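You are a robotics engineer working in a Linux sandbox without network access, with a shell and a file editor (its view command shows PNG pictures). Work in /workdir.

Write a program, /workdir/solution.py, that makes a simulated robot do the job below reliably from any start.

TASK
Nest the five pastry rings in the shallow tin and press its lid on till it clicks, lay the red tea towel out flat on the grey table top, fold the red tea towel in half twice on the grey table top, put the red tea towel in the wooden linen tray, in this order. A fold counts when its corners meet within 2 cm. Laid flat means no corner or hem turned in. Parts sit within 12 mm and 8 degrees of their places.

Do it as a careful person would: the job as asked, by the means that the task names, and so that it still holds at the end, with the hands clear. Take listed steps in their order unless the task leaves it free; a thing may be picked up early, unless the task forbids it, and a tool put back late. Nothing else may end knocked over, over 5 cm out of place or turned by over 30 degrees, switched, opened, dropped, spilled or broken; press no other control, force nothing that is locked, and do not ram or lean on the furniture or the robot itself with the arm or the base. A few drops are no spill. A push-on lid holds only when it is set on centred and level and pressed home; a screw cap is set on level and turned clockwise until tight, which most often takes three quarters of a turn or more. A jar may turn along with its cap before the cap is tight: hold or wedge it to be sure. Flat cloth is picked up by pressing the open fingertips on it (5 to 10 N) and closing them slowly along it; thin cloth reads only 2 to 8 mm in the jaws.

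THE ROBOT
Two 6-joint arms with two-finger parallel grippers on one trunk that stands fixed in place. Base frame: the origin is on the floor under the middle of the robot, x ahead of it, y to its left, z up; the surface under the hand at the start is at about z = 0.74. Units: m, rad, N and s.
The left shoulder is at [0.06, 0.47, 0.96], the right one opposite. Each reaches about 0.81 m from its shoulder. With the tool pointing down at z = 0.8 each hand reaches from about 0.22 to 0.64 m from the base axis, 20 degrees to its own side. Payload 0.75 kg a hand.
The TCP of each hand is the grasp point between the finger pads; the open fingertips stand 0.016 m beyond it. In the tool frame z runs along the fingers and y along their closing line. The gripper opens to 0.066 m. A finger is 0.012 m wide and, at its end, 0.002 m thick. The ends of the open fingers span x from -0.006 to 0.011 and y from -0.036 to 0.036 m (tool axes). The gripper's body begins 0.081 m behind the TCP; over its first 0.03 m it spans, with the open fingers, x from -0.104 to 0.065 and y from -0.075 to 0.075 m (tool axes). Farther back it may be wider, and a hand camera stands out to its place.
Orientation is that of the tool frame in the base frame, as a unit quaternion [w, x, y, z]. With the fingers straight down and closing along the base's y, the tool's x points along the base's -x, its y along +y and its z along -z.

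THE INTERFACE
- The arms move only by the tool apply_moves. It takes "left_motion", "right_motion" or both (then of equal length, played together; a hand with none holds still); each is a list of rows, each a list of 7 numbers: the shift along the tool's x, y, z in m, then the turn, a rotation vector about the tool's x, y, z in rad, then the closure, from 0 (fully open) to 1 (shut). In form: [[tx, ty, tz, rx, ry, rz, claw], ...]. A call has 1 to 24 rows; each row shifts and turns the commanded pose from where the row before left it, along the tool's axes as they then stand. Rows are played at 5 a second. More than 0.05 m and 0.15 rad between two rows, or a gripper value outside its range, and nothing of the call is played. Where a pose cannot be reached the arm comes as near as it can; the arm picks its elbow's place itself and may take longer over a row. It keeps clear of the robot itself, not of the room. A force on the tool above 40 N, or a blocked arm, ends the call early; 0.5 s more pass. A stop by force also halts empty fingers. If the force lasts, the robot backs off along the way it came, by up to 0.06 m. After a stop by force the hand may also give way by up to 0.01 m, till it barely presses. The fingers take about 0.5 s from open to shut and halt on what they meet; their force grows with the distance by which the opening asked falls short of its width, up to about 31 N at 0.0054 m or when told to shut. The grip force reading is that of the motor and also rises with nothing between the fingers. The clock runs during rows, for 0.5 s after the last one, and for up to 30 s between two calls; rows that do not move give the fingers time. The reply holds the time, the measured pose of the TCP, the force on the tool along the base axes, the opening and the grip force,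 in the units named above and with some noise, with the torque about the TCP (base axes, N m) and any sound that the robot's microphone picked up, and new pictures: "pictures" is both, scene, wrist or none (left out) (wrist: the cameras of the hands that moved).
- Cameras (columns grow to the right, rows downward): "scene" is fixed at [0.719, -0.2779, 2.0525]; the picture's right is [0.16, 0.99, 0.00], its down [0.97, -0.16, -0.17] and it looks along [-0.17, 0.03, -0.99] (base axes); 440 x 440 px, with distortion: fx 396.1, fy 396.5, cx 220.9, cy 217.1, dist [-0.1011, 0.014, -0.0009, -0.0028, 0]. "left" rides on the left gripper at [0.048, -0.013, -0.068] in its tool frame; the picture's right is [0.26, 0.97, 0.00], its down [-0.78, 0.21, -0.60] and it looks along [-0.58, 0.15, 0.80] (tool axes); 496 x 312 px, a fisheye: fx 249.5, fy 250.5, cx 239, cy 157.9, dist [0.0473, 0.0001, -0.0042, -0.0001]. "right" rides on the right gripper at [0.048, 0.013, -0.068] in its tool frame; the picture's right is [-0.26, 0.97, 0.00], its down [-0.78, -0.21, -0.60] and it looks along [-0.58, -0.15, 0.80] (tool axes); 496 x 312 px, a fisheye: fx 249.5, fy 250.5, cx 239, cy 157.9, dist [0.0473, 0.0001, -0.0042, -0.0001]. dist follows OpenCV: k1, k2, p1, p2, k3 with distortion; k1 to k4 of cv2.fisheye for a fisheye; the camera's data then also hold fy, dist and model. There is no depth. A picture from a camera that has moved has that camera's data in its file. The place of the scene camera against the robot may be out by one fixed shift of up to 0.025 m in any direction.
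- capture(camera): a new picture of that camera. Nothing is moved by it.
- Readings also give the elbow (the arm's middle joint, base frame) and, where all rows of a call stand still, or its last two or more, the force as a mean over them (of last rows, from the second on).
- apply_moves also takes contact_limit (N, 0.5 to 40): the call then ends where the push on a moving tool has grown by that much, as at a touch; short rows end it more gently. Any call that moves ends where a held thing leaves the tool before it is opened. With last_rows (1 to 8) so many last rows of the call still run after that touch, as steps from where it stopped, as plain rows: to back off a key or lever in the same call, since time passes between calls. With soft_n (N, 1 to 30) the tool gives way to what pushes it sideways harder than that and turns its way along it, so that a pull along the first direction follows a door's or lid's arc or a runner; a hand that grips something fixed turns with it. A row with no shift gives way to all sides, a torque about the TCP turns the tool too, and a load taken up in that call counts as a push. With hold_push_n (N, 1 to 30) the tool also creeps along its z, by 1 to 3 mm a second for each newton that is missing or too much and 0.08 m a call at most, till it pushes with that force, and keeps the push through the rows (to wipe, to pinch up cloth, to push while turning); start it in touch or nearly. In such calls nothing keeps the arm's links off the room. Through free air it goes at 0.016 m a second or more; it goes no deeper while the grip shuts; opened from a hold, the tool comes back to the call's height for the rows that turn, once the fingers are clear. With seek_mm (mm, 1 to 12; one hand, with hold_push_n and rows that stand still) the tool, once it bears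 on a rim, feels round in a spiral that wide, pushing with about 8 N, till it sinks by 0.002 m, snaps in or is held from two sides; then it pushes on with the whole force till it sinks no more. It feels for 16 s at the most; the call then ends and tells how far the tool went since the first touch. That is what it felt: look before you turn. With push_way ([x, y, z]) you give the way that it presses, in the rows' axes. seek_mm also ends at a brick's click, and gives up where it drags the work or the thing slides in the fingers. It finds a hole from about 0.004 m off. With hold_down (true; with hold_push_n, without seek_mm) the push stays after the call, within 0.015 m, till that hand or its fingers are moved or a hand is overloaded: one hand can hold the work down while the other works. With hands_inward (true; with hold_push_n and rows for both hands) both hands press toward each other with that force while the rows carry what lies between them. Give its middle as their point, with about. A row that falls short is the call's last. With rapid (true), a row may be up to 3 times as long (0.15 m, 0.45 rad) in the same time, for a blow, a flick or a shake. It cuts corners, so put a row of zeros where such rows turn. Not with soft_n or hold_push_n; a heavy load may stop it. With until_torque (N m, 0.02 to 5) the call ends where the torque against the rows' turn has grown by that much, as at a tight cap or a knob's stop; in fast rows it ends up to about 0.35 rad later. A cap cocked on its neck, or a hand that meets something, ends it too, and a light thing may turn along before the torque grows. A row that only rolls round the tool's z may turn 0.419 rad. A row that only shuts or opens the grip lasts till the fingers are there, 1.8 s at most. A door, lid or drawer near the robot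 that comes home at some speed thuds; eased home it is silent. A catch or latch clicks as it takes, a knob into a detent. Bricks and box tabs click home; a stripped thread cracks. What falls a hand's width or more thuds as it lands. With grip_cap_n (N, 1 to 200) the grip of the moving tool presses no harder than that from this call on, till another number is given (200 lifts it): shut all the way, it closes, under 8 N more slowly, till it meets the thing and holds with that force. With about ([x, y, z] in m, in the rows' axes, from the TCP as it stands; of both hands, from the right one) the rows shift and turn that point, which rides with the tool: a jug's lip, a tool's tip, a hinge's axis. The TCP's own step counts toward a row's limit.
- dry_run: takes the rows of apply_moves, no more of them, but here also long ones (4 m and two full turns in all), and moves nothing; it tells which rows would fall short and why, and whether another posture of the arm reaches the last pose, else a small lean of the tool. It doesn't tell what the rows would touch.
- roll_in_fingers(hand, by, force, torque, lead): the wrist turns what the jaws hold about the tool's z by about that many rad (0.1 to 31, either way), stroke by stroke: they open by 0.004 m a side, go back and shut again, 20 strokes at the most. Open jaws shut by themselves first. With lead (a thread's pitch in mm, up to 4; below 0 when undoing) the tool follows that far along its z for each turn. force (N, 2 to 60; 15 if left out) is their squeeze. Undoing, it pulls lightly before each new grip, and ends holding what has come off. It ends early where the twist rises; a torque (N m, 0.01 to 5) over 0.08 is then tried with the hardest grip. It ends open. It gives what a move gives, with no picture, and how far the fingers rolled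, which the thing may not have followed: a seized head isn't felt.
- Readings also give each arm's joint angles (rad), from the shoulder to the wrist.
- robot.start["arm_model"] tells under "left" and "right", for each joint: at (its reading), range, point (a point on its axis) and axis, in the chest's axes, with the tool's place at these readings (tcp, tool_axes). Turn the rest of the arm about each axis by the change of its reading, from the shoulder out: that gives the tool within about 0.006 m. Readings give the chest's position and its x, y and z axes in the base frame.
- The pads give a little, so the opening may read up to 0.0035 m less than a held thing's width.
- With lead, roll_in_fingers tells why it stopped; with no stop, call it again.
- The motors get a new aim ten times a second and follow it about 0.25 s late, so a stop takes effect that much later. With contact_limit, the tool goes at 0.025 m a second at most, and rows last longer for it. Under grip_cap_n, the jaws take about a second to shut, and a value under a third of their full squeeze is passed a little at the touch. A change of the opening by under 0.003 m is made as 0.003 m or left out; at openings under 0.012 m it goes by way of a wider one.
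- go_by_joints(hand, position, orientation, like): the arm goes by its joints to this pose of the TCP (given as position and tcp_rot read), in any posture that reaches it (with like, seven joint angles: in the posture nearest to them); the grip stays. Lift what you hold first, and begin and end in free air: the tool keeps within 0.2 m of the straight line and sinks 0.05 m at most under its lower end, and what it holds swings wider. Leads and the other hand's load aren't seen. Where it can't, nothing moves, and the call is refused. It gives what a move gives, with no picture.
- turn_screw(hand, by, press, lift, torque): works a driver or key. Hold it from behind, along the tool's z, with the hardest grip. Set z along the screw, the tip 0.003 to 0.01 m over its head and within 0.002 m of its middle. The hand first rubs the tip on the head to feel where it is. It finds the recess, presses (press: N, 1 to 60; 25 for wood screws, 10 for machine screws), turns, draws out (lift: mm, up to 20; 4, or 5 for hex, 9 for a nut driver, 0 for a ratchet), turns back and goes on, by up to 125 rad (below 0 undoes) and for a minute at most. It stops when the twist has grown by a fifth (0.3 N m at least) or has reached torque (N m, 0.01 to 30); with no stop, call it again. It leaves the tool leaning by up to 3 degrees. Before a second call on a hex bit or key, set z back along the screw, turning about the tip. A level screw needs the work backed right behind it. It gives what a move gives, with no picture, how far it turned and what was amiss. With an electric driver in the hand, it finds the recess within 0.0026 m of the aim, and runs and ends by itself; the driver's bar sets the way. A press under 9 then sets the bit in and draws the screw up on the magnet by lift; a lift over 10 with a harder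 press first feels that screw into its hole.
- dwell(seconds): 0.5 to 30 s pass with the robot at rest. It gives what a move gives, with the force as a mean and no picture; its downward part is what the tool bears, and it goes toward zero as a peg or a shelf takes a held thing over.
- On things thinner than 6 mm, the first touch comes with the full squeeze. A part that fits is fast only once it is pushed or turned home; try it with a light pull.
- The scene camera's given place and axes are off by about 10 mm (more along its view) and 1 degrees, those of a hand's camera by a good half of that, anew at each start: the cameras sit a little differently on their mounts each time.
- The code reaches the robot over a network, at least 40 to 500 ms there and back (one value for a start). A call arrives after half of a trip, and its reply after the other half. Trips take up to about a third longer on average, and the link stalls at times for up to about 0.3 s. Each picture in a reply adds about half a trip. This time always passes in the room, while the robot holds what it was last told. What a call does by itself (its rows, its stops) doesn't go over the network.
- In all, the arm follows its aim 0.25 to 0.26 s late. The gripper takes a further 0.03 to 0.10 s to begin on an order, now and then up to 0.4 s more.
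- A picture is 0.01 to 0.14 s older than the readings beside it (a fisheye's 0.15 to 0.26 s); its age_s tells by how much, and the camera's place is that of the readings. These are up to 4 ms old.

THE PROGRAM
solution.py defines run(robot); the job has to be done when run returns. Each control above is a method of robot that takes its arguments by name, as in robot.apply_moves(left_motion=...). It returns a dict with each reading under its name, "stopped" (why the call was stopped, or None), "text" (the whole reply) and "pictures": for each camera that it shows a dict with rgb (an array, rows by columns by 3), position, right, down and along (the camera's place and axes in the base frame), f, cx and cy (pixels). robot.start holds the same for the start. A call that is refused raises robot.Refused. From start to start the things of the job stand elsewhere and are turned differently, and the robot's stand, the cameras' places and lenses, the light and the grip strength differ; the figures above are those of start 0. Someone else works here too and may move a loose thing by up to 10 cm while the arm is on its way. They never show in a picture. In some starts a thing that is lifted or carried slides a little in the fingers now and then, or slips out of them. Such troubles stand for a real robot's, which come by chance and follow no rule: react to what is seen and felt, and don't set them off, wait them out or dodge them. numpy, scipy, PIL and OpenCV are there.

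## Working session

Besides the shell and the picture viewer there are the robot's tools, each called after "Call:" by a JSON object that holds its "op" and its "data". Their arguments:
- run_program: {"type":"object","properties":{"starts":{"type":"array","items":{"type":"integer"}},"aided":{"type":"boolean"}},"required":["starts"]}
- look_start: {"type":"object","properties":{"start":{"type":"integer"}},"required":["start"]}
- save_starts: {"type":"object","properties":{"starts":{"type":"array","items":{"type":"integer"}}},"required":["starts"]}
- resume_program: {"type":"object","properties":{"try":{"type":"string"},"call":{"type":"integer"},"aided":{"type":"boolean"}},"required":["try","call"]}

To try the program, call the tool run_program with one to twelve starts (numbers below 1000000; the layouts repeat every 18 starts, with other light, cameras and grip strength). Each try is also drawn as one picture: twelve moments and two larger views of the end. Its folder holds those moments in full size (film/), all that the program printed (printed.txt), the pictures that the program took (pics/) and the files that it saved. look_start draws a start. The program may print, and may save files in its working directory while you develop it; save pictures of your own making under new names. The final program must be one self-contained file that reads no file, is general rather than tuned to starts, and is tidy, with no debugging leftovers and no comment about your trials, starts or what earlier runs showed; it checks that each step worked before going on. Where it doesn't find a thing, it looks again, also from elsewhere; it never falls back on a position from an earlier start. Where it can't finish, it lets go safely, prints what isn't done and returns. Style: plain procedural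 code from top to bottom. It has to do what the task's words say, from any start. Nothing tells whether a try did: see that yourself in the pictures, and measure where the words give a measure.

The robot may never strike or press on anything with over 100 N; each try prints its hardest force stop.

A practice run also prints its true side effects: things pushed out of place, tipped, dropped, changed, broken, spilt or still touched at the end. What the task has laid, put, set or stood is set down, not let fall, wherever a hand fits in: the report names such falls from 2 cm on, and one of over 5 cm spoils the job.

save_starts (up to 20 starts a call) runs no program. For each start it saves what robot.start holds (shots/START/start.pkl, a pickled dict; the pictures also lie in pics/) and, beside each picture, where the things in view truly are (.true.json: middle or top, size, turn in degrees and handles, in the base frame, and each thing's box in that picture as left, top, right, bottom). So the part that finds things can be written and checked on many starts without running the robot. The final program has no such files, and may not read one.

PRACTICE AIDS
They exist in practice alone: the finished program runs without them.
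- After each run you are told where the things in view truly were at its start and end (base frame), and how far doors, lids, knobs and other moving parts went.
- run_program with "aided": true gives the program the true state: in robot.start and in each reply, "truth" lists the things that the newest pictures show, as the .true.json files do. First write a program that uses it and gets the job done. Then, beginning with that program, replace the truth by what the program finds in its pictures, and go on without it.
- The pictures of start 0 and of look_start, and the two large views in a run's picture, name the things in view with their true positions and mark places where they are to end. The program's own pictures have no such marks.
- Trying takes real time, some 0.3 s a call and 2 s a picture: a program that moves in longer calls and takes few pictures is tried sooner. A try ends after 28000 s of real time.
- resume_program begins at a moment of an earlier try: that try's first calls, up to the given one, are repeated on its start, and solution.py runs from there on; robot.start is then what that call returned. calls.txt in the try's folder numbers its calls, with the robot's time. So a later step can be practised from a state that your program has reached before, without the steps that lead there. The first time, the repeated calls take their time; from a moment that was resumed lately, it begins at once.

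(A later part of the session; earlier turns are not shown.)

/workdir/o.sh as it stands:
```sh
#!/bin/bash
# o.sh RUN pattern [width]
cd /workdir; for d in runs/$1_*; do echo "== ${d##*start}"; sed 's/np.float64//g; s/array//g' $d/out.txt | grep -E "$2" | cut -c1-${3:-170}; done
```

```bash
cd /workdir && ./o.sh 120 'flat\?|opened|swung|FOLD1|far corner|excess|pin off|turned|STACK|Error|short|left off|down A|combed' 200 | head -230
```

```text
== 36
[108.3] swung far 0.595 towel [[0.474, -0.053, 1.022], [0.481, -0.344, 1.02], [0.733, -0.377, 0.744], [0.737, -0.044, 0.741]] open 0.53 top 1.033
[116.9] opened towel [[0.233, -0.031, 0.741], [0.235, -0.362, 0.748], [0.725, -0.371, 0.745], [0.722, -0.031, 0.741]] open 0.97 top 0.759
[146.8] flat? [[0.217, -0.02], [0.221, -0.367], [0.728, -0.371], [0.73, -0.033]] sides [0.347 0.507 0.338 0.513] filled [1. 1. 1. 1.] area 0.99 scores [0.95 0.92 0.92 0.91]
[197.6] far corner left 0.054 [536, -8, 743] [-6, 6, 0]
[197.6] far corner right 0.045 [550, -358, 743] [9, 6, 0]
[197.6] excess 0 span 288
[207.5] left off A-D [6, -3, 10] B-C [-25, 43, 22] C [544, -360, 745] D [529, -8, 741] top 0.772 open 0.51 spread 352
[209.2] down A-D [7, -4, 10] B-C [-28, 42, 10] C [545, -360, 746] D [529, -8, 741] top 0.761 open 0.51 spread 352
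[209.2] pin off [0, -1, 6]
[211.1] opened A-D [7, -4, 10] B-C [-9, 24, 19] C [545, -360, 743] D [529, -8, 741] top 0.762 open 0.51 spread 352
[216.0] combed A-D [6, -3, 10] B-C [4, 12, -1] C [545, -362, 744] D [530, -9, 741] top 0.759 open 0.51 spread 353
[222.9] FOLD1 A-D [6, -3, 10] B-C [8, 8, 5] C [544, -362, 742] D [530, -9, 741] top 0.759 open 0.51 spread 353
[264.1] turned A-D [-3, -7, 10] B-C [9, -6, 5] C [283, -309, 742] D [629, -251, 741] top 0.759 open 0.51 spread 351
[264.1] MARK turned 264.1
[300.5] far corner 2 [505, -287, 746] from guess [22, -13, 0] upper [3, -1, 0]
[311.4] left off A-D [-3, -8, 10] B-C [-10, -13, 6] C [464, -257, 776] D [503, -277, 741] top 0.787 open 0.26 spread 64
[312.8] down A-D [-3, -7, 10] B-C [-9, -13, 6] C [466, -256, 769] D [499, -280, 741] top 0.781 open 0.26 spread 55
[312.8] pin off [3, -2, 10]
[314.6] opened A-D [-3, -7, 11] B-C [-8, -7, 2] C [469, -251, 764] D [496, -278, 741] top 0.779 open 0.26 spread 47
[319.5] combed A-D [-4, -7, 10] B-C [9, -23, -4] C [488, -264, 758] D [499, -282, 741] top 0.781 open 0.26 spread 27
[324.6] STACK FOLD2 A,B,C from D [[-1, -8, 8], [0, -7, 10], [-10, 18, 16]] spread 29 xy 28
[377.3] turned A-D [8, -3, 8] B-C [25, 3, -7] C [519, -78, 758] D [537, -74, 741] top 0.781 open 0.27 spread 28
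[377.3] STACK spun A,B,C from D [[8, -3, 8], [7, -1, 10], [-18, -4, 17]] spread 28 xy 26
[434.9] STACK gripped A,B,C from D [[9, -4, 6], [9, -4, 8], [-11, -8, 17]] spread 23 xy 20
[441.4] STACK laid A,B,C from D [[11, -4, 7], [14, -7, 8], [-2, -18, 18]] spread 26 xy 19
[444.9] STACK TRAY A,B,C from D [[11, -5, 7], [14, -8, 8], [-1, -19, 17]] spread 26 xy 19
== 37
[106.8] swung far 0.643 towel [[0.525, 0.036, 1.02], [0.531, -0.259, 1.022], [0.74, -0.278, 0.741], [0.792, 0.057, 0.741]] open 0.52 top 1.028
[115.2] opened towel [[0.249, 0.058, 0.741], [0.27, -0.278, 0.753], [0.722, -0.275, 0.741], [0.751, 0.072, 0.746]] open 0.97 top 0.76
[144.3] flat? [[0.245, 0.067], [0.251, -0.282], [0.739, -0.284], [0.759, 0.066]] sides [0.348 0.488 0.351 0.515] filled [1. 1. 1. 1.] area 1.01 scores [0.93 0.89 0.96 0.94]
[180.7] far corner left 0.168 [581, 107, 743] [40, 40, 0]
[180.7] far corner right 0.035 [551, -296, 743] [4, -16, 0]
[180.7] excess 56 span 341
[191.6] left off A-D [1, 1, 17] B-C [-32, 64, 34] C [550, -289, 741] D [560, 64, 741] top 0.779 open 0.52 spread 355
[194.4] down A-D [1, 1, 17] B-C [-31, 64, 19] C [547, -290, 741] D [560, 64, 741] top 0.764 open 0.52 spread 356
[194.4] pin off [0, 0, 3]
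[196.1] opened A-D [1, 0, 17] B-C [-15, 53, 23] C [545, -286, 741] D [560, 64, 741] top 0.765 open 0.51 spread 351
[201.5] combed A-D [1, 3, 16] B-C [3, 35, 2] C [545, -291, 741] D [561, 62, 741] top 0.762 open 0.51 spread 357
[207.0] FOLD1 A-D [1, 6, 15] B-C [8, 29, 6] C [542, -293, 741] D [563, 59, 741] top 0.759 open 0.52 spread 359
[248.6] turned A-D [10, -1, 11] B-C [31, -4, 7] C [254, -207, 741] D [603, -173, 741] top 0.759 open 0.51 spread 361
[248.6] MARK turned 248.6
[295.9] far corner 2 [490, -204, 746] from guess [39, -7, 0] upper [2, -1, 0]
[307.3] left off A-D [10, 0, 11] B-C [-12, -25, -6] C [448, -170, 784] D [478, -196, 741] top 0.785 open 0.26 spread 59
[309.9] down A-D [7, -1, 13] B-C [-13, -23, -7] C [446, -172, 771] D [477, -198, 741] top 0.782 open 0.26 spread 52
[309.9] pin off [0, 0, 7]
[311.6] opened A-D [8, 0, 15] B-C [-24, -24, -1] C [465, -177, 768] D [474, -201, 741] top 0.777 open 0.26 spread 42
[315.6] combed A-D [9, -1, 12] B-C [-27, -15, 14] C [480, -193, 747] D [475, -203, 741] top 0.772 open 0.27 spread 34
[321.1] STACK FOLD2 A,B,C from D [[13, -3, 6], [-22, -4, 21], [9, 8, 4]] spread 38 xy 35
[382.7] turned A-D [0, 13, 8] B-C [19, -30, 15] C [513, 47, 747] D [521, 38, 741] top 0.77 open 0.27 spread 39
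[382.7] STACK spun A,B,C from D [[0, 13, 8], [11, -21, 21], [-8, 9, 6]] spread 39 xy 36
[434.0] STACK gripped A,B,C from D [[2, 15, 7], [12, -15, 20], [-2, 10, 7]] spread 34 xy 32
[440.9] STACK laid A,B,C from D [[3, 15, 5], [-1, 13, 9], [-3, -20, 6]] spread 36 xy 36
[444.5] STACK TRAY A,B,C from D [[3, 16, 5], [-1, 14, 9], [-3, -19, 5]] spread 36 xy 36
== 38
[92.8] a move fell short: stopped in row 6 (left hand): the held thing left the tool; the commanded pose is now the measured one
[112.9] swung far 0.615 towel [[0.492, -0.035, 1.012], [0.494, -0.311, 1.01], [0.726, -0.34, 0.745], [0.716, 0.009, 0.747]] open 0.49 top 1.034
[121.3] opened towel [[0.203, -0.011, 0.741], [0.217, -0.336, 0.741], [0.713, -0.343, 0.745], [0.709, 0.007, 0.747]] open 1.0 top 0.757
[151.2] flat? [[0.205, 0.016], [0.202, -0.33], [0.717, -0.339], [0.723, 0.013]] sides [0.346 0.514 0.353 0.519] filled [1. 1. 1. 1.] area 1.02 scores [0.94 0.91 0.95 0.95]
[215.0] far corner left 0.061 [548, 25, 743] [8, 1, 0]
[215.0] far corner right 0.046 [567, -325, 743] [14, 4, 0]
[215.0] excess 0 span 287
[225.1] left off A-D [9, -22, 0] B-C [-52, 32, 9] C [584, -323, 745] D [536, 23, 747] top 0.777 open 0.5 spread 349
[228.1] down A-D [12, -23, 0] B-C [-55, 33, 0] C [585, -325, 743] D [536, 23, 747] top 0.765 open 0.5 spread 351
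[228.1] pin off [1, -3, 5]
[230.0] opened A-D [13, -23, 0] B-C [-55, 33, -1] C [576, -318, 746] D [536, 23, 747] top 0.774 open 0.5 spread 343
[235.5] combed A-D [13, -23, 0] B-C [-25, 12, 20] C [581, -328, 743] D [537, 21, 747] top 0.763 open 0.51 spread 352
[241.1] FOLD1 A-D [12, -23, 0] B-C [-25, 13, 19] C [579, -328, 743] D [538, 20, 747] top 0.762 open 0.51 spread 350
[283.7] turned A-D [-22, -15, 0] B-C [11, 26, 19] C [281, -299, 743] D [621, -220, 747] top 0.762 open 0.51 spread 349
[283.7] MARK turned 283.7
[335.0] far corner 2 [497, -263, 746] from guess [18, -9, 0] upper [-5, -15, 0]
[346.5] left off A-D [-21, -22, 5] B-C [10, 5, -19] C [441, -251, 782] D [487, -267, 741] top 0.785 open 0.26 spread 64
[349.1] down A-D [-20, -21, 0] B-C [10, 4, -18] C [440, -250, 773] D [486, -269, 741] top 0.777 open 0.26 spread 59
[349.1] pin off [2, -2, 9]
[351.0] opened A-D [-19, -22, 0] B-C [19, -8, -28] C [444, -255, 780] D [479, -263, 741] top 0.781 open 0.27 spread 53
[356.0] combed A-D [-19, -23, 0] B-C [2, 3, -10] C [479, -276, 751] D [483, -270, 741] top 0.767 open 0.28 spread 30
[361.4] STACK FOLD2 A,B,C from D [[-19, -22, 0], [4, -2, 0], [-4, -4, 6]] spread 30 xy 30
[415.1] turned A-D [20, -21, 0] B-C [-3, 1, -7] C [529, -35, 748] D [523, -31, 741] top 0.763 open 0.29 spread 29
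[415.1] STACK spun A,B,C from D [[20, -21, 0], [3, -3, 0], [6, -4, 7]] spread 29 xy 29
[467.7] STACK gripped A,B,C from D [[20, -22, 0], [3, -2, 0], [7, -5, 7]] spread 30 xy 30
[473.2] Error ^^^^^^^^^^^^^^^^^^^^^^^^^^^^^^^^^^^^^^^^
    if S['reading']['clock'] > S.get('limit', 1e9): raise RuntimeError('time limit')
RuntimeError: time limit
== 40
[111.0] swung far 0.637 towel [[0.514, 0.012, 1.023], [0.52, -0.279, 1.034], [0.778, -0.319, 0.744], [0.779, 0.014, 0.741]] open 0.53 top 1.04
[119.7] opened towel [[0.24, 0.039, 0.741], [0.253, -0.293, 0.748], [0.742, -0.305, 0.744], [0.745, 0.046, 0.742]] open 0.99 top 0.753
[150.9] flat? [[0.235, 0.062], [0.232, -0.282], [0.735, -0.295], [0.739, 0.049]] sides [0.344 0.502 0.344 0.504] filled [1. 1. 1. 1.] area 0.98 scores [0.89 0.91 0.88 0.94]
[189.5] far corner left 0.034 [534, 55, 743] [-3, -12, 0]
[189.5] far corner right 0.040 [538, -301, 743] [-4, -13, 0]
[189.5] excess 0 span 293
[199.7] left off A-D [9, -27, 4] B-C [-44, 48, 26] C [551, -317, 744] D [543, 37, 741] top 0.774 open 0.47 spread 354
[203.5] down A-D [9, -27, 3] B-C [-50, 54, 11] C [552, -319, 744] D [545, 34, 741] top 0.769 open 0.47 spread 353
[203.5] pin off [-1, -1, 0]
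[205.5] opened A-D [9, -27, 3] B-C [-64, 23, 12] C [560, -317, 743] D [545, 34, 741] top 0.764 open 0.48 spread 351
[211.0] combed A-D [8, -27, 2] B-C [-29, 20, 35] C [559, -318, 743] D [545, 34, 741] top 0.778 open 0.48 spread 352
[216.4] FOLD1 A-D [8, -27, 3] B-C [24, 25, 0] C [554, -319, 741] D [545, 34, 741] top 0.763 open 0.48 spread 353
[256.7] turned A-D [-21, -20, 2] B-C [33, -8, 0] C [314, -308, 741] D [619, -145, 741] top 0.763 open 0.46 spread 346
[279.1] turned A-D [-26, -13, 2] B-C [28, -18, 0] C [297, -218, 741] D [640, -167, 741] top 0.763 open 0.49 spread 347
[279.1] MARK turned 279.1
[315.1] far corner 2 [472, -231, 746] from guess [-4, -28, 0] upper [6, 3, 0]
[326.0] left off A-D [-19, -20, 2] B-C [193, -71, 19] C [239, -139, 743] D [494, -203, 741] top 0.789 open 0.28 spread 263
[331.6] down A-D [-18, -21, 2] B-C [190, -70, 4] C [239, -140, 743] D [493, -207, 741] top 0.789 open 0.28 spread 263
[331.6] pin off [-1, -1, 2]
[333.6] opened A-D [-14, -11, 4] B-C [187, -64, 18] C [236, -136, 743] D [489, -205, 741] top 0.788 open 0.28 spread 262
[338.6] combed A-D [-13, -14, 2] B-C [216, -79, 26] C [239, -141, 744] D [494, -208, 741] top 0.788 open 0.28 spread 264
[344.0] STACK FOLD2 A,B,C from D [[-12, -12, 2], [-54, -8, 33], [-254, 65, 3]] spread 262 xy 262
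[399.0] turned A-D [11, -14, 2] B-C [90, 177, 22] C [408, -207, 750] D [499, 30, 741] top 0.782 open 0.28 spread 254
[399.0] STACK spun A,B,C from D [[11, -14, 2], [-1, -60, 31], [-91, -237, 9]] spread 254 xy 254
[452.5] STACK gripped A,B,C from D [[11, -14, 2], [-1, -60, 31], [-89, -237, 48]] spread 258 xy 253
[459.2] STACK laid A,B,C from D [[3, -7, 15], [-19, 31, 32], [-126, -210, 30]] spread 264 xy 264
[462.8] STACK TRAY A,B,C from D [[4, -2, 20], [-19, 38, 36], [-128, -223, 18]] spread 283 xy 283
== 41
[105.4] swung far 0.647 towel [[0.53, 0.051, 1.023], [0.533, -0.233, 1.01], [0.785, -0.267, 0.741], [0.79, 0.075, 0.741]] open 0.54 top 1.031
[113.8] opened towel [[0.255, 0.08, 0.741], [0.265, -0.263, 0.743], [0.761, -0.261, 0.741], [0.756, 0.091, 0.741]] open 1.0 top 0.754
[133.6] flat? [[0.256, 0.08], [0.258, -0.26], [0.762, -0.265], [0.761, 0.084]] sides [0.341 0.505 0.349 0.505] filled [1. 1. 1. 1.] area 1.00 scores [0.84 0.86 0.9  0.94]
[168.3] far corner left 0.032 [537, 87, 743] [-4, 8, 0]
[168.3] far corner right 0.047 [552, -265, 743] [12, 0, 0]
[168.3] excess 8 span 290
[178.1] left off A-D [6, -16, 18] B-C [-34, 38, 17] C [548, -261, 741] D [531, 91, 741] top 0.781 open 0.51 spread 352
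[183.5] down A-D [6, -16, 18] B-C [-30, 38, 2] C [544, -261, 741] D [531, 91, 741] top 0.767 open 0.51 spread 352
[183.5] pin off [1, 0, 3]
[185.4] opened A-D [6, -15, 18] B-C [-31, 35, 1] C [539, -255, 741] D [531, 90, 741] top 0.763 open 0.5 spread 345
[191.0] combed A-D [6, -16, 18] B-C [2, 3, 15] C [544, -261, 741] D [531, 90, 741] top 0.759 open 0.5 spread 351
[197.8] FOLD1 A-D [6, -16, 18] B-C [5, 3, 12] C [542, -263, 741] D [532, 89, 741] top 0.759 open 0.51 spread 352
[240.6] turned A-D [-15, -8, 18] B-C [4, -5, 13] C [280, -204, 741] D [623, -146, 741] top 0.759 open 0.51 spread 348
[240.6] MARK turned 240.6
[274.0] far corner 2 [490, -190, 746] from guess [11, -15, 0] upper [1, -2, 0]
[286.4] left off A-D [-13, -8, 17] B-C [-11, -13, 17] C [443, -160, 771] D [486, -176, 741] top 0.788 open 0.26 spread 72
[289.9] down A-D [-12, -7, 17] B-C [-11, -13, 16] C [443, -160, 761] D [482, -178, 741] top 0.777 open 0.26 spread 62
[289.9] pin off [-1, 0, 6]
[291.8] opened A-D [-8, -12, 11] B-C [3, -30, -6] C [461, -162, 765] D [478, -177, 741] top 0.767 open 0.26 spread 33
[295.8] combed A-D [-6, -14, 2] B-C [5, -16, -3] C [470, -182, 750] D [480, -179, 741] top 0.767 open 0.26 spread 21
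[300.0] STACK FOLD2 A,B,C from D [[-6, -14, 2], [-6, -19, 7], [-10, -4, 7]] spread 21 xy 20
[353.1] turned A-D [15, -5, 2] B-C [13, 7, -4] C [506, 62, 751] D [499, 72, 741] top 0.765 open 0.27 spread 21
[353.1] STACK spun A,B,C from D [[15, -5, 2], [20, -3, 6], [7, -10, 10]] spread 21 xy 20
[404.6] STACK gripped A,B,C from D [[14, -6, 2], [19, -5, 6], [6, -13, 11]] spread 21 xy 20
[411.0] STACK laid A,B,C from D [[15, -8, 2], [20, -5, 7], [10, -17, 12]] spread 23 xy 21
[414.8] STACK TRAY A,B,C from D [[16, -8, 2], [20, -5, 7], [12, -19, 12]] spread 25 xy 22
== 43
[114.4] swung far 0.637 towel [[0.514, -0.011, 1.017], [0.523, -0.295, 1.017], [0.778, -0.345, 0.742], [0.702, -0.007, 0.741]] open 0.51 top 1.031
[123.3] opened towel [[0.242, 0.006, 0.756], [0.274, -0.297, 0.741], [0.737, -0.334, 0.745], [0.669, 0.007, 0.741]] open 0.93 top 0.761
[152.4] flat? [[0.228, 0.011], [0.243, -0.304], [0.75, -0.326], [0.704, 0.032]] sides [0.315 0.508 0.361 0.477] filled [1. 1. 1. 1.] area 0.98 scores [0.94 0.76 0.89 0.91]
[211.3] swung far 0.637 towel [[0.497, -0.022, 1.019], [0.53, -0.322, 1.017], [0.725, -0.34, 0.741], [0.641, 0.0, 0.741]] open 0.4 top 1.034
[219.9] opened towel [[0.26, 0.002, 0.758], [0.297, -0.321, 0.747], [0.73, -0.33, 0.741], [0.632, 0.007, 0.741]] open 0.86 top 0.77
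[240.8] flat? [[0.229, 0.011], [0.282, -0.341], [0.751, -0.328], [0.678, 0.03]] sides [0.356 0.47  0.366 0.449] filled [1. 1. 1. 1.] area 0.93 scores [0.95 0.8  0.83 0.9 ]
[295.4] swung far 0.637 towel [[0.507, -0.002, 1.036], [0.503, -0.297, 1.006], [0.587, -0.356, 0.741], [0.666, -0.086, 0.741]] open 0.37 top 1.036
[304.2] opened towel [[0.248, 0.02, 0.752], [0.236, -0.321, 0.741], [0.586, -0.357, 0.741], [0.666, -0.086, 0.741]] open 0.87 top 0.774
[334.8] flat? [[0.245, 0.036], [0.22, -0.311], [0.617, -0.375], [0.689, -0.022]] sides [0.348 0.402 0.361 0.448] filled [1. 1. 1. 1.] area 0.90 scores [0.9  0.94 0.87 0.74]
[334.8] Error Traceback (most recent call last):
== 44
[119.1] swung far 0.649 towel [[0.523, 0.054, 1.017], [0.53, -0.236, 1.007], [0.788, -0.274, 0.742], [0.79, 0.072, 0.741]] open 0.55 top 1.026
[128.7] opened towel [[0.248, 0.072, 0.741], [0.253, -0.264, 0.741], [0.756, -0.269, 0.742], [0.753, 0.083, 0.741]] open 1.0 top 0.753
[160.4] flat? [[0.245, 0.075], [0.252, -0.274], [0.759, -0.274], [0.759, 0.078]] sides [0.349 0.507 0.352 0.514] filled [1. 1. 1. 1.] area 1.02 scores [0.91 0.88 0.91 0.95]
[202.7] far corner left 0.046 [547, 65, 743] [6, -16, 0]
[202.7] far corner right 0.042 [549, -289, 743] [1, -19, 0]
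[202.7] excess 2 span 291
[215.0] left off A-D [-2, -11, 14] B-C [-33, 34, 17] C [545, -285, 741] D [539, 67, 741] top 0.781 open 0.52 spread 352
[217.3] down A-D [-1, -11, 13] B-C [-36, 33, 1] C [544, -286, 742] D [539, 67, 741] top 0.766 open 0.51 spread 353
[217.3] pin off [-2, -1, 4]
[220.1] opened A-D [-1, -11, 13] B-C [-38, 34, 0] C [543, -282, 743] D [539, 67, 741] top 0.763 open 0.51 spread 349
[224.8] combed A-D [-1, -11, 13] B-C [-9, 20, 4] C [544, -286, 741] D [539, 67, 741] top 0.76 open 0.51 spread 353
[231.9] FOLD1 A-D [0, -10, 13] B-C [-3, 15, 10] C [541, -288, 743] D [541, 64, 741] top 0.76 open 0.51 spread 352
[277.7] turned A-D [-11, -1, 13] B-C [14, 5, 9] C [278, -203, 744] D [626, -161, 741] top 0.76 open 0.51 spread 351
[277.7] MARK turned 277.7
[314.7] far corner 2 [482, -205, 746] from guess [7, -30, 0] upper [3, -2, 0]
[328.9] left off A-D [-4, -5, 13] B-C [-8, -6, 17] C [432, -185, 772] D [487, -194, 741] top 0.789 open 0.26 spread 79
[333.5] down A-D [-3, -6, 10] B-C [-8, -7, 17] C [431, -185, 763] D [486, -199, 741] top 0.78 open 0.26 spread 74
[333.5] pin off [0, 1, 8]
[336.2] opened A-D [-4, -5, 12] B-C [0, -2, 13] C [450, -199, 768] D [481, -201, 741] top 0.781 open 0.27 spread 51
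[342.8] combed A-D [0, -7, 8] B-C [14, -10, -1] C [462, -211, 752] D [482, -203, 741] top 0.771 open 0.27 spread 24
[348.1] STACK FOLD2 A,B,C from D [[-1, -6, 9], [-7, -18, 13], [-20, -8, 9]] spread 23 xy 22
[403.5] turned A-D [6, -3, 9] B-C [10, 11, 2] C [550, -9, 750] D [545, 17, 741] top 0.764 open 0.28 spread 28
[403.5] STACK spun A,B,C from D [[6, -3, 9], [15, -15, 11], [5, -26, 9]] spread 28 xy 26
[462.8] STACK gripped A,B,C from D [[6, -3, 9], [15, -14, 12], [5, -26, 9]] spread 28 xy 26
[470.5] Error   # dev
    if S['reading']['clock'] > S.get('limit', 1e9): raise RuntimeError('time limit')
RuntimeError: time limit
== 45
[112.2] swung far 0.636 towel [[0.514, -0.012, 1.026], [0.522, -0.302, 1.033], [0.784, -0.34, 0.746], [0.778, -0.021, 0.741]] open 0.54 top 1.037
[121.0] opened towel [[0.248, 0.014, 0.741], [0.26, -0.322, 0.749], [0.754, -0.329, 0.746], [0.749, 0.022, 0.749]] open 1.0 top 0.752
[151.5] flat? [[0.239, 0.024], [0.245, -0.325], [0.755, -0.324], [0.755, 0.029]] sides [0.349 0.51  0.352 0.516] filled [1. 1. 1. 1.] area 1.00 scores [0.94 0.91 0.93 0.93]
[189.7] far corner left 0.051 [540, 14, 743] [0, -13, 0]
[189.7] far corner right 0.038 [542, -338, 743] [-1, -15, 0]
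[189.7] excess 1 span 289
[200.8] left off A-D [-4, -10, 17] B-C [-32, 39, 27] C [538, -342, 746] D [539, 8, 741] top 0.776 open 0.51 spread 350
[205.0] down A-D [-4, -10, 17] B-C [-29, 39, 12] C [536, -342, 747] D [539, 8, 741] top 0.762 open 0.51 spread 350
[205.0] pin off [0, -1, 2]
[207.1] opened A-D [-4, -10, 17] B-C [-13, 22, 15] C [530, -331, 748] D [539, 8, 741] top 0.763 open 0.5 spread 339
[211.1] combed A-D [-4, -10, 17] B-C [3, 6, 0] C [533, -343, 741] D [539, 8, 741] top 0.76 open 0.51 spread 351
[217.1] FOLD1 A-D [-4, -10, 17] B-C [3, 7, 4] C [533, -343, 744] D [539, 8, 741] top 0.76 open 0.51 spread 351
[259.5] turned A-D [-9, 1, 16] B-C [8, -2, 4] C [292, -273, 745] D [633, -206, 741] top 0.76 open 0.51 spread 348
[259.5] MARK turned 259.5
[310.3] far corner 2 [512, -230, 746] from guess [15, -13, 0] upper [2, -1, 0]
[322.4] left off A-D [-7, 0, 16] B-C [-3, -10, -8] C [471, -208, 782] D [515, -238, 741] top 0.79 open 0.26 spread 67
[325.5] down A-D [-15, -1, 18] B-C [-3, -10, -8] C [467, -209, 775] D [509, -238, 741] top 0.783 open 0.26 spread 61
[325.5] pin off [0, -3, 8]
[327.6] opened A-D [-5, 0, 17] B-C [10, -7, -4] C [470, -212, 779] D [502, -234, 742] top 0.779 open 0.26 spread 54
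[333.5] combed A-D [1, -3, 7] B-C [3, -7, 5] C [503, -231, 755] D [507, -241, 741] top 0.771 open 0.27 spread 19
[339.4] STACK FOLD2 A,B,C from D [[1, -3, 3], [-1, 2, 16], [-3, 9, 9]] spread 16 xy 13
[392.0] turned A-D [3, 2, 3] B-C [5, 4, 7] C [526, -12, 751] D [534, -9, 741] top 0.768 open 0.27 spread 17
[392.0] STACK spun A,B,C from D [[3, 2, 3], [-3, 1, 17], [-8, -3, 10]] spread 17 xy 12
[443.9] STACK gripped A,B,C from D [[3, 2, 3], [-2, 0, 16], [-8, -3, 10]] spread 16 xy 12
[451.2] STACK laid A,B,C from D [[5, -7, 2], [1, -8, 16], [-6, -14, 11]] spread 19 xy 15
[454.9] STACK TRAY A,B,C from D [[5, -7, 2], [1, -8, 16], [-5, -15, 11]] spread 19 xy 16
== 46
[109.2] swung far 0.629 towel [[0.513, -0.017, 1.009], [0.517, -0.301, 1.024], [0.79, -0.324, 0.744], [0.769, 0.02, 0.741]] open 0.57 top 1.028
[117.5] opened towel [[0.247, -0.001, 0.755], [0.277, -0.316, 0.744], [0.753, -0.326, 0.744], [0.747, 0.023, 0.741]] open 0.99 top 0.756
[145.9] flat? [[0.237, 0.01], [0.242, -0.304], [0.755, -0.327], [0.758, 0.023]] sides [0.313 0.513 0.35  0.521] filled [1. 1. 1. 1.] area 1.01 scores [0.91 0.8  0.94 0.91]
[185.8] swung far 0.629 towel [[0.493, -0.024, 1.027], [0.533, -0.314, 1.015], [0.779, -0.347, 0.744], [0.696, -0.015, 0.743]] open 0.52 top 1.044
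[193.9] opened towel [[0.232, -0.012, 0.757], [0.262, -0.329, 0.741], [0.749, -0.334, 0.744], [0.667, -0.001, 0.743]] open 0.97 top 0.764
[213.2] flat? [[0.229, -0.007], [0.277, -0.355], [0.75, -0.335], [0.702, 0.023]] sides [0.351 0.474 0.361 0.474] filled [1. 1. 1. 1.] area 0.99 scores [0.88 0.76 0.94 0.88]
[268.9] swung far 0.629 towel [[0.503, -0.028, 1.017], [0.508, -0.29, 1.019], [0.75, -0.371, 0.744], [0.714, -0.06, 0.742]] open 0.53 top 1.049
[277.1] opened towel [[0.256, -0.005, 0.757], [0.257, -0.312, 0.741], [0.735, -0.371, 0.744], [0.706, -0.063, 0.741]] open 0.99 top 0.763
[306.9] flat? [[0.249, 0.018], [0.227, -0.294], [0.736, -0.372], [0.7, -0.008]] sides [0.313 0.515 0.366 0.452] filled [1. 1. 1. 1.] area 1.01 scores [0.92 0.75 0.95 0.54]
[306.9] Error Traceback (most recent call last):
== 47
[110.5] swung far 0.644 towel [[0.515, 0.004, 1.023], [0.527, -0.285, 1.032], [0.743, -0.334, 0.745], [0.753, 0.015, 0.745]] open 0.5 top 1.035
[119.2] opened towel [[0.248, 0.026, 0.741], [0.266, -0.298, 0.743], [0.74, -0.335, 0.745], [0.754, 0.015, 0.744]] open 0.99 top 0.763
[149.3] flat? [[0.243, 0.017], [0.243, -0.305], [0.746, -0.336], [0.763, 0.012]] sides [0.323 0.504 0.349 0.521] filled [1.   0.86 1.   1.  ] area 1.00 scores [0.92 0.75 0.94 0.94]
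[189.8] swung far 0.644 towel [[0.52, 0.001, 1.021], [0.506, -0.275, 1.036], [0.764, -0.345, 0.745], [0.781, 0.005, 0.745]] open 0.56 top 1.036
[198.4] opened towel [[0.246, 0.034, 0.741], [0.247, -0.3, 0.745], [0.738, -0.334, 0.745], [0.751, 0.018, 0.745]] open 1.0 top 0.754
[228.9] flat? [[0.247, 0.047], [0.232, -0.299], [0.739, -0.336], [0.762, 0.015]] sides [0.347 0.508 0.351 0.515] filled [1. 1. 1. 1.] area 1.01 scores [0.93 0.89 0.93 0.95]
[264.7] far corner left 0.041 [551, 25, 743] [2, -12, 0]
[264.7] far corner right 0.048 [543, -326, 743] [2, -15, 0]
[264.7] excess 2 span 288
[275.5] left off A-D [5, -32, 3] B-C [-52, 47, 29] C [563, -329, 746] D [542, 24, 741] top 0.778 open 0.48 spread 354
[277.2] down A-D [5, -31, 3] B-C [-56, 44, 17] C [563, -325, 745] D [542, 24, 741] top 0.768 open 0.48 spread 350
[277.2] pin off [-1, -2, 4]
[279.2] opened A-D [5, -31, 3] B-C [-69, 36, 17] C [560, -328, 746] D [542, 23, 741] top 0.772 open 0.48 spread 351
[284.3] combed A-D [4, -30, 3] B-C [-41, 17, 21] C [563, -331, 744] D [542, 22, 741] top 0.768 open 0.48 spread 354
```

```bash
cd /workdir && wc -l src/*.py && cat src/80_towel.py
```

```text
  163 src/10_base.py
  185 src/20_motion.py
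  113 src/30_camera.py
  141 src/40_calib.py
   67 src/45_table.py
  232 src/50_round.py
  472 src/60_nest.py
  376 src/70_cloth.py
  125 src/80_towel.py
  177 src/85_fold.py
 2051 total


# ---------------------------------------------------------------- spreading the towel

HALF_GRIP = 0.146           # half the distance of the hands that hold a short edge by its corners


def table_views(places, distance=0.33):
    return [look_from({'right': overhead_pose('right', at_height(place, TABLE), distance, yaw)})['right']
            for *place, yaw in places]


def find_tray():
    for shift in (0.0, 0.06):
        views = table_views([(0.42, -0.58, 0), (0.52 - shift, -0.42 - shift, 10), (0.33 + shift, -0.36 - shift, 10)])
        tray = find_slab(TRAY, views, (0.1, -0.9), (0.8, -0.05))
        if tray:
            print('tray', tray[:2])  # dev
            return tray
    raise Trouble('the linen tray was not found')


def draw_tray(tray, distance):
    """Draw the tray so far to the left (or, below 0, to the right) with the fingertips inside its leading wall."""
    middle, yaw, _ = tray
    way = level(yaw + 90) * np.sign(level(yaw + 90)[1] * distance)
    start = at_height(middle + (TRAY[1] / 2 - 0.025) * way, TABLE + 0.017)
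    end = start + 0.017 * way + [0, distance, 0]
    first, last = (reaching('right', point, 0) for point in (start, end))
    fly('right', first, 0.84, claw=1)
    travel({'right': [reaching('right', start + 0.017 * way, 0), last]}, speed=0.06)
    travel({'right': [(last[0] - 0.008 * way, last[1]), (last[0] - 0.008 * way + 0.07 * UP, last[1])]}, speed=0.1)


def clear_lane():
    """Choose where the towel is to lie, beside the board, and draw the tray out of the way. Returns by how much."""
    left = min(*slab_corners(S['board'])[:, 1], S['things']['tin'][0][1] - 0.036, 0.11)
    S['lane'] = left - 0.03 - TOWEL[1] / 2
    home = tray = find_tray()
    for _ in range(3):
        overlap = slab_corners(tray)[:, 1].max() - (S['lane'] - TOWEL[1] / 2 - 0.045)
        if overlap < 0:
            return home[0][1] - tray[0][1]
        draw_tray(tray, -overlap - 0.014)
        tray = find_tray()
    raise Trouble('the tray would not move aside')


def survey_lane():
    y = S['lane']
    views = table_views([(0.32, y + 0.08, 10), (0.62, y + 0.1, 30), (0.64, y - 0.1, 10), (0.36, y - 0.08, 0)], 0.3)
    S['charted'] = views  # dev
    return views, chart(views, (0.16, y - 0.3), (0.84, y + 0.26), step=0.002)


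def draw_out_corners(corners):
    """Draw the two near corners of the crumpled towel apart so that they lie flat."""
    for h in ('right', 'left'):
        tip, inward, _ = see_corners({h: (corners[h], -45 * SIDE[h], 0)})[h]
        corners[h] = np.array([0.248, S['lane'] + 0.16 * SIDE[h], CLOTH_TOP])
        slide({h: (tip + 0.022 * level(inward), corners[h] + 0.022 * level(inward))})
        if h == 'right':
            move(h, *overhead_pose(h, corners[h], 0.19, 0))


def swing_out(near):
    """Swing the hanging towel away from the robot, and draw it back until it lies flat with its near edge here."""
    y, far, room = S['lane'], near + 0.40, 0.5
    while slack('left', *reaching('left', np.array([far, y + HALF_GRIP, TABLE + 0.49]), 45, room)) < 0.14:
        far -= 0.005
    carry([(0.32, y, TABLE + 0.15, 0)], HALF_GRIP)
    carry([(far - 0.28, y, TABLE + 0.51, 0)], HALF_GRIP, room, rest=20)
    stroke = [(0.19, 0.51), (0.095, 0.505), (0.008, 0.495), (0.0, 0.49), (0.003, 0.47), (0.02, 0.41), (0.06, 0.34), (0.11, 0.28)]
    sweep([(far - back, y, TABLE + z, 0) for back, z in stroke], HALF_GRIP, room)
    towel_truth('swung far %.3f' % far)  # dev
    carry([(near + 0.13, y, TABLE + 0.13, 0), (near + 0.045, y, TABLE + 0.05, 0), (near + 0.03, y, TABLE + 0.03, 0),
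           (near + 0.04, y, TABLE + 0.02, 0)], HALF_GRIP, speed=0.12)
    move('right', *leaning('right', np.array([near + 0.035, y - HALF_GRIP, TABLE + 0.004]), [-45], -135, 25), speed=0.08)
    open_outward({h: level(135 * SIDE[h]) for h in HANDS}, 0.046)
    towel_truth('opened')  # dev
    travel({h: [(tool(h)[0] - 0.07 * tool(h)[1][:, 2], tool(h)[1])] for h in HANDS}, speed=0.1)


def smooth_near_corners(near):
    """Stroke the near corners outward to take out what the pinch has left."""
    found = see_corners({h: (np.array([near, S['lane'] + 0.165 * SIDE[h], CLOTH_TOP]), -45 * SIDE[h], 0) for h in HANDS})
    spare = np.clip(TOWEL[1] - norm(found['left'][0] - found['right'][0]), 0, 0.04)
    towel_truth('spare %.3f' % spare)  # dev
    if spare > 0.008:
        starts = {h: tip + 0.025 * level(way) for h, (tip, way, _) in found.items()}
        slide({h: (start, start + [0, (spare / 2 + 0.006) * SIDE[h], 0]) for h, start in starts.items()}, force=4)


def measure_flat(plan):
    """The four corners of the towel, from the near left one round, and whether it lies flat between them."""
    outline = towel_outline(plan)
    found = [find_corner(plan, outermost(outline, way + 180), way, 0.03) for way in (-45, 45, 135, -135)]
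    corners = np.array([tip for tip, _, _ in found])
    sides = norm(corners - np.roll(corners, -1, axis=0))
    filled = [on_chart(plan, tip + np.array([[0.011], [0.015]]) * level(way)).min() for tip, way, _ in found]
    area = len(outline) * plan['step'] ** 2 / TOWEL.prod()
    print('flat?', corners[:, :2].round(3).tolist(), 'sides', sides.round(3), 'filled', np.round(filled, 2), 'area %.2f' % area, 'scores', np.round([f[2] for f in found], 2))  # dev
    return corners, bool(np.all(sides > TOWEL[[1, 0, 1, 0]] - 0.025) and min(filled) > 0.4 and area > 0.94)


def spread_towel():
    """Lay the towel out flat. Returns its corners."""
    S['tag'] = 'flatten'  # dev
    views, plan = survey_lane()
    near = np.clip(find_back(views) - TOWEL[0] - 0.035, 0.215, 0.25)
    for _ in range(3):
        outline = towel_outline(plan)
        corners = {h: outermost(outline, 135 * SIDE[h]) for h in HANDS}
        if norm(corners['left'] - corners['right']) < 0.28:
            draw_out_corners(corners)
        grip_corners({h: (corners[h], -45 * SIDE[h], 0) for h in HANDS}, {'left': 45, 'right': -45})
        swing_out(near)
        smooth_near_corners(near)
        rest_hand('left')
        _, plan = survey_lane()
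        towel_truth('flat near %.3f' % near)  # dev
        corners, flat = measure_flat(plan)
        if flat:
            return corners
    raise Trouble('the towel would not lie flat')
```

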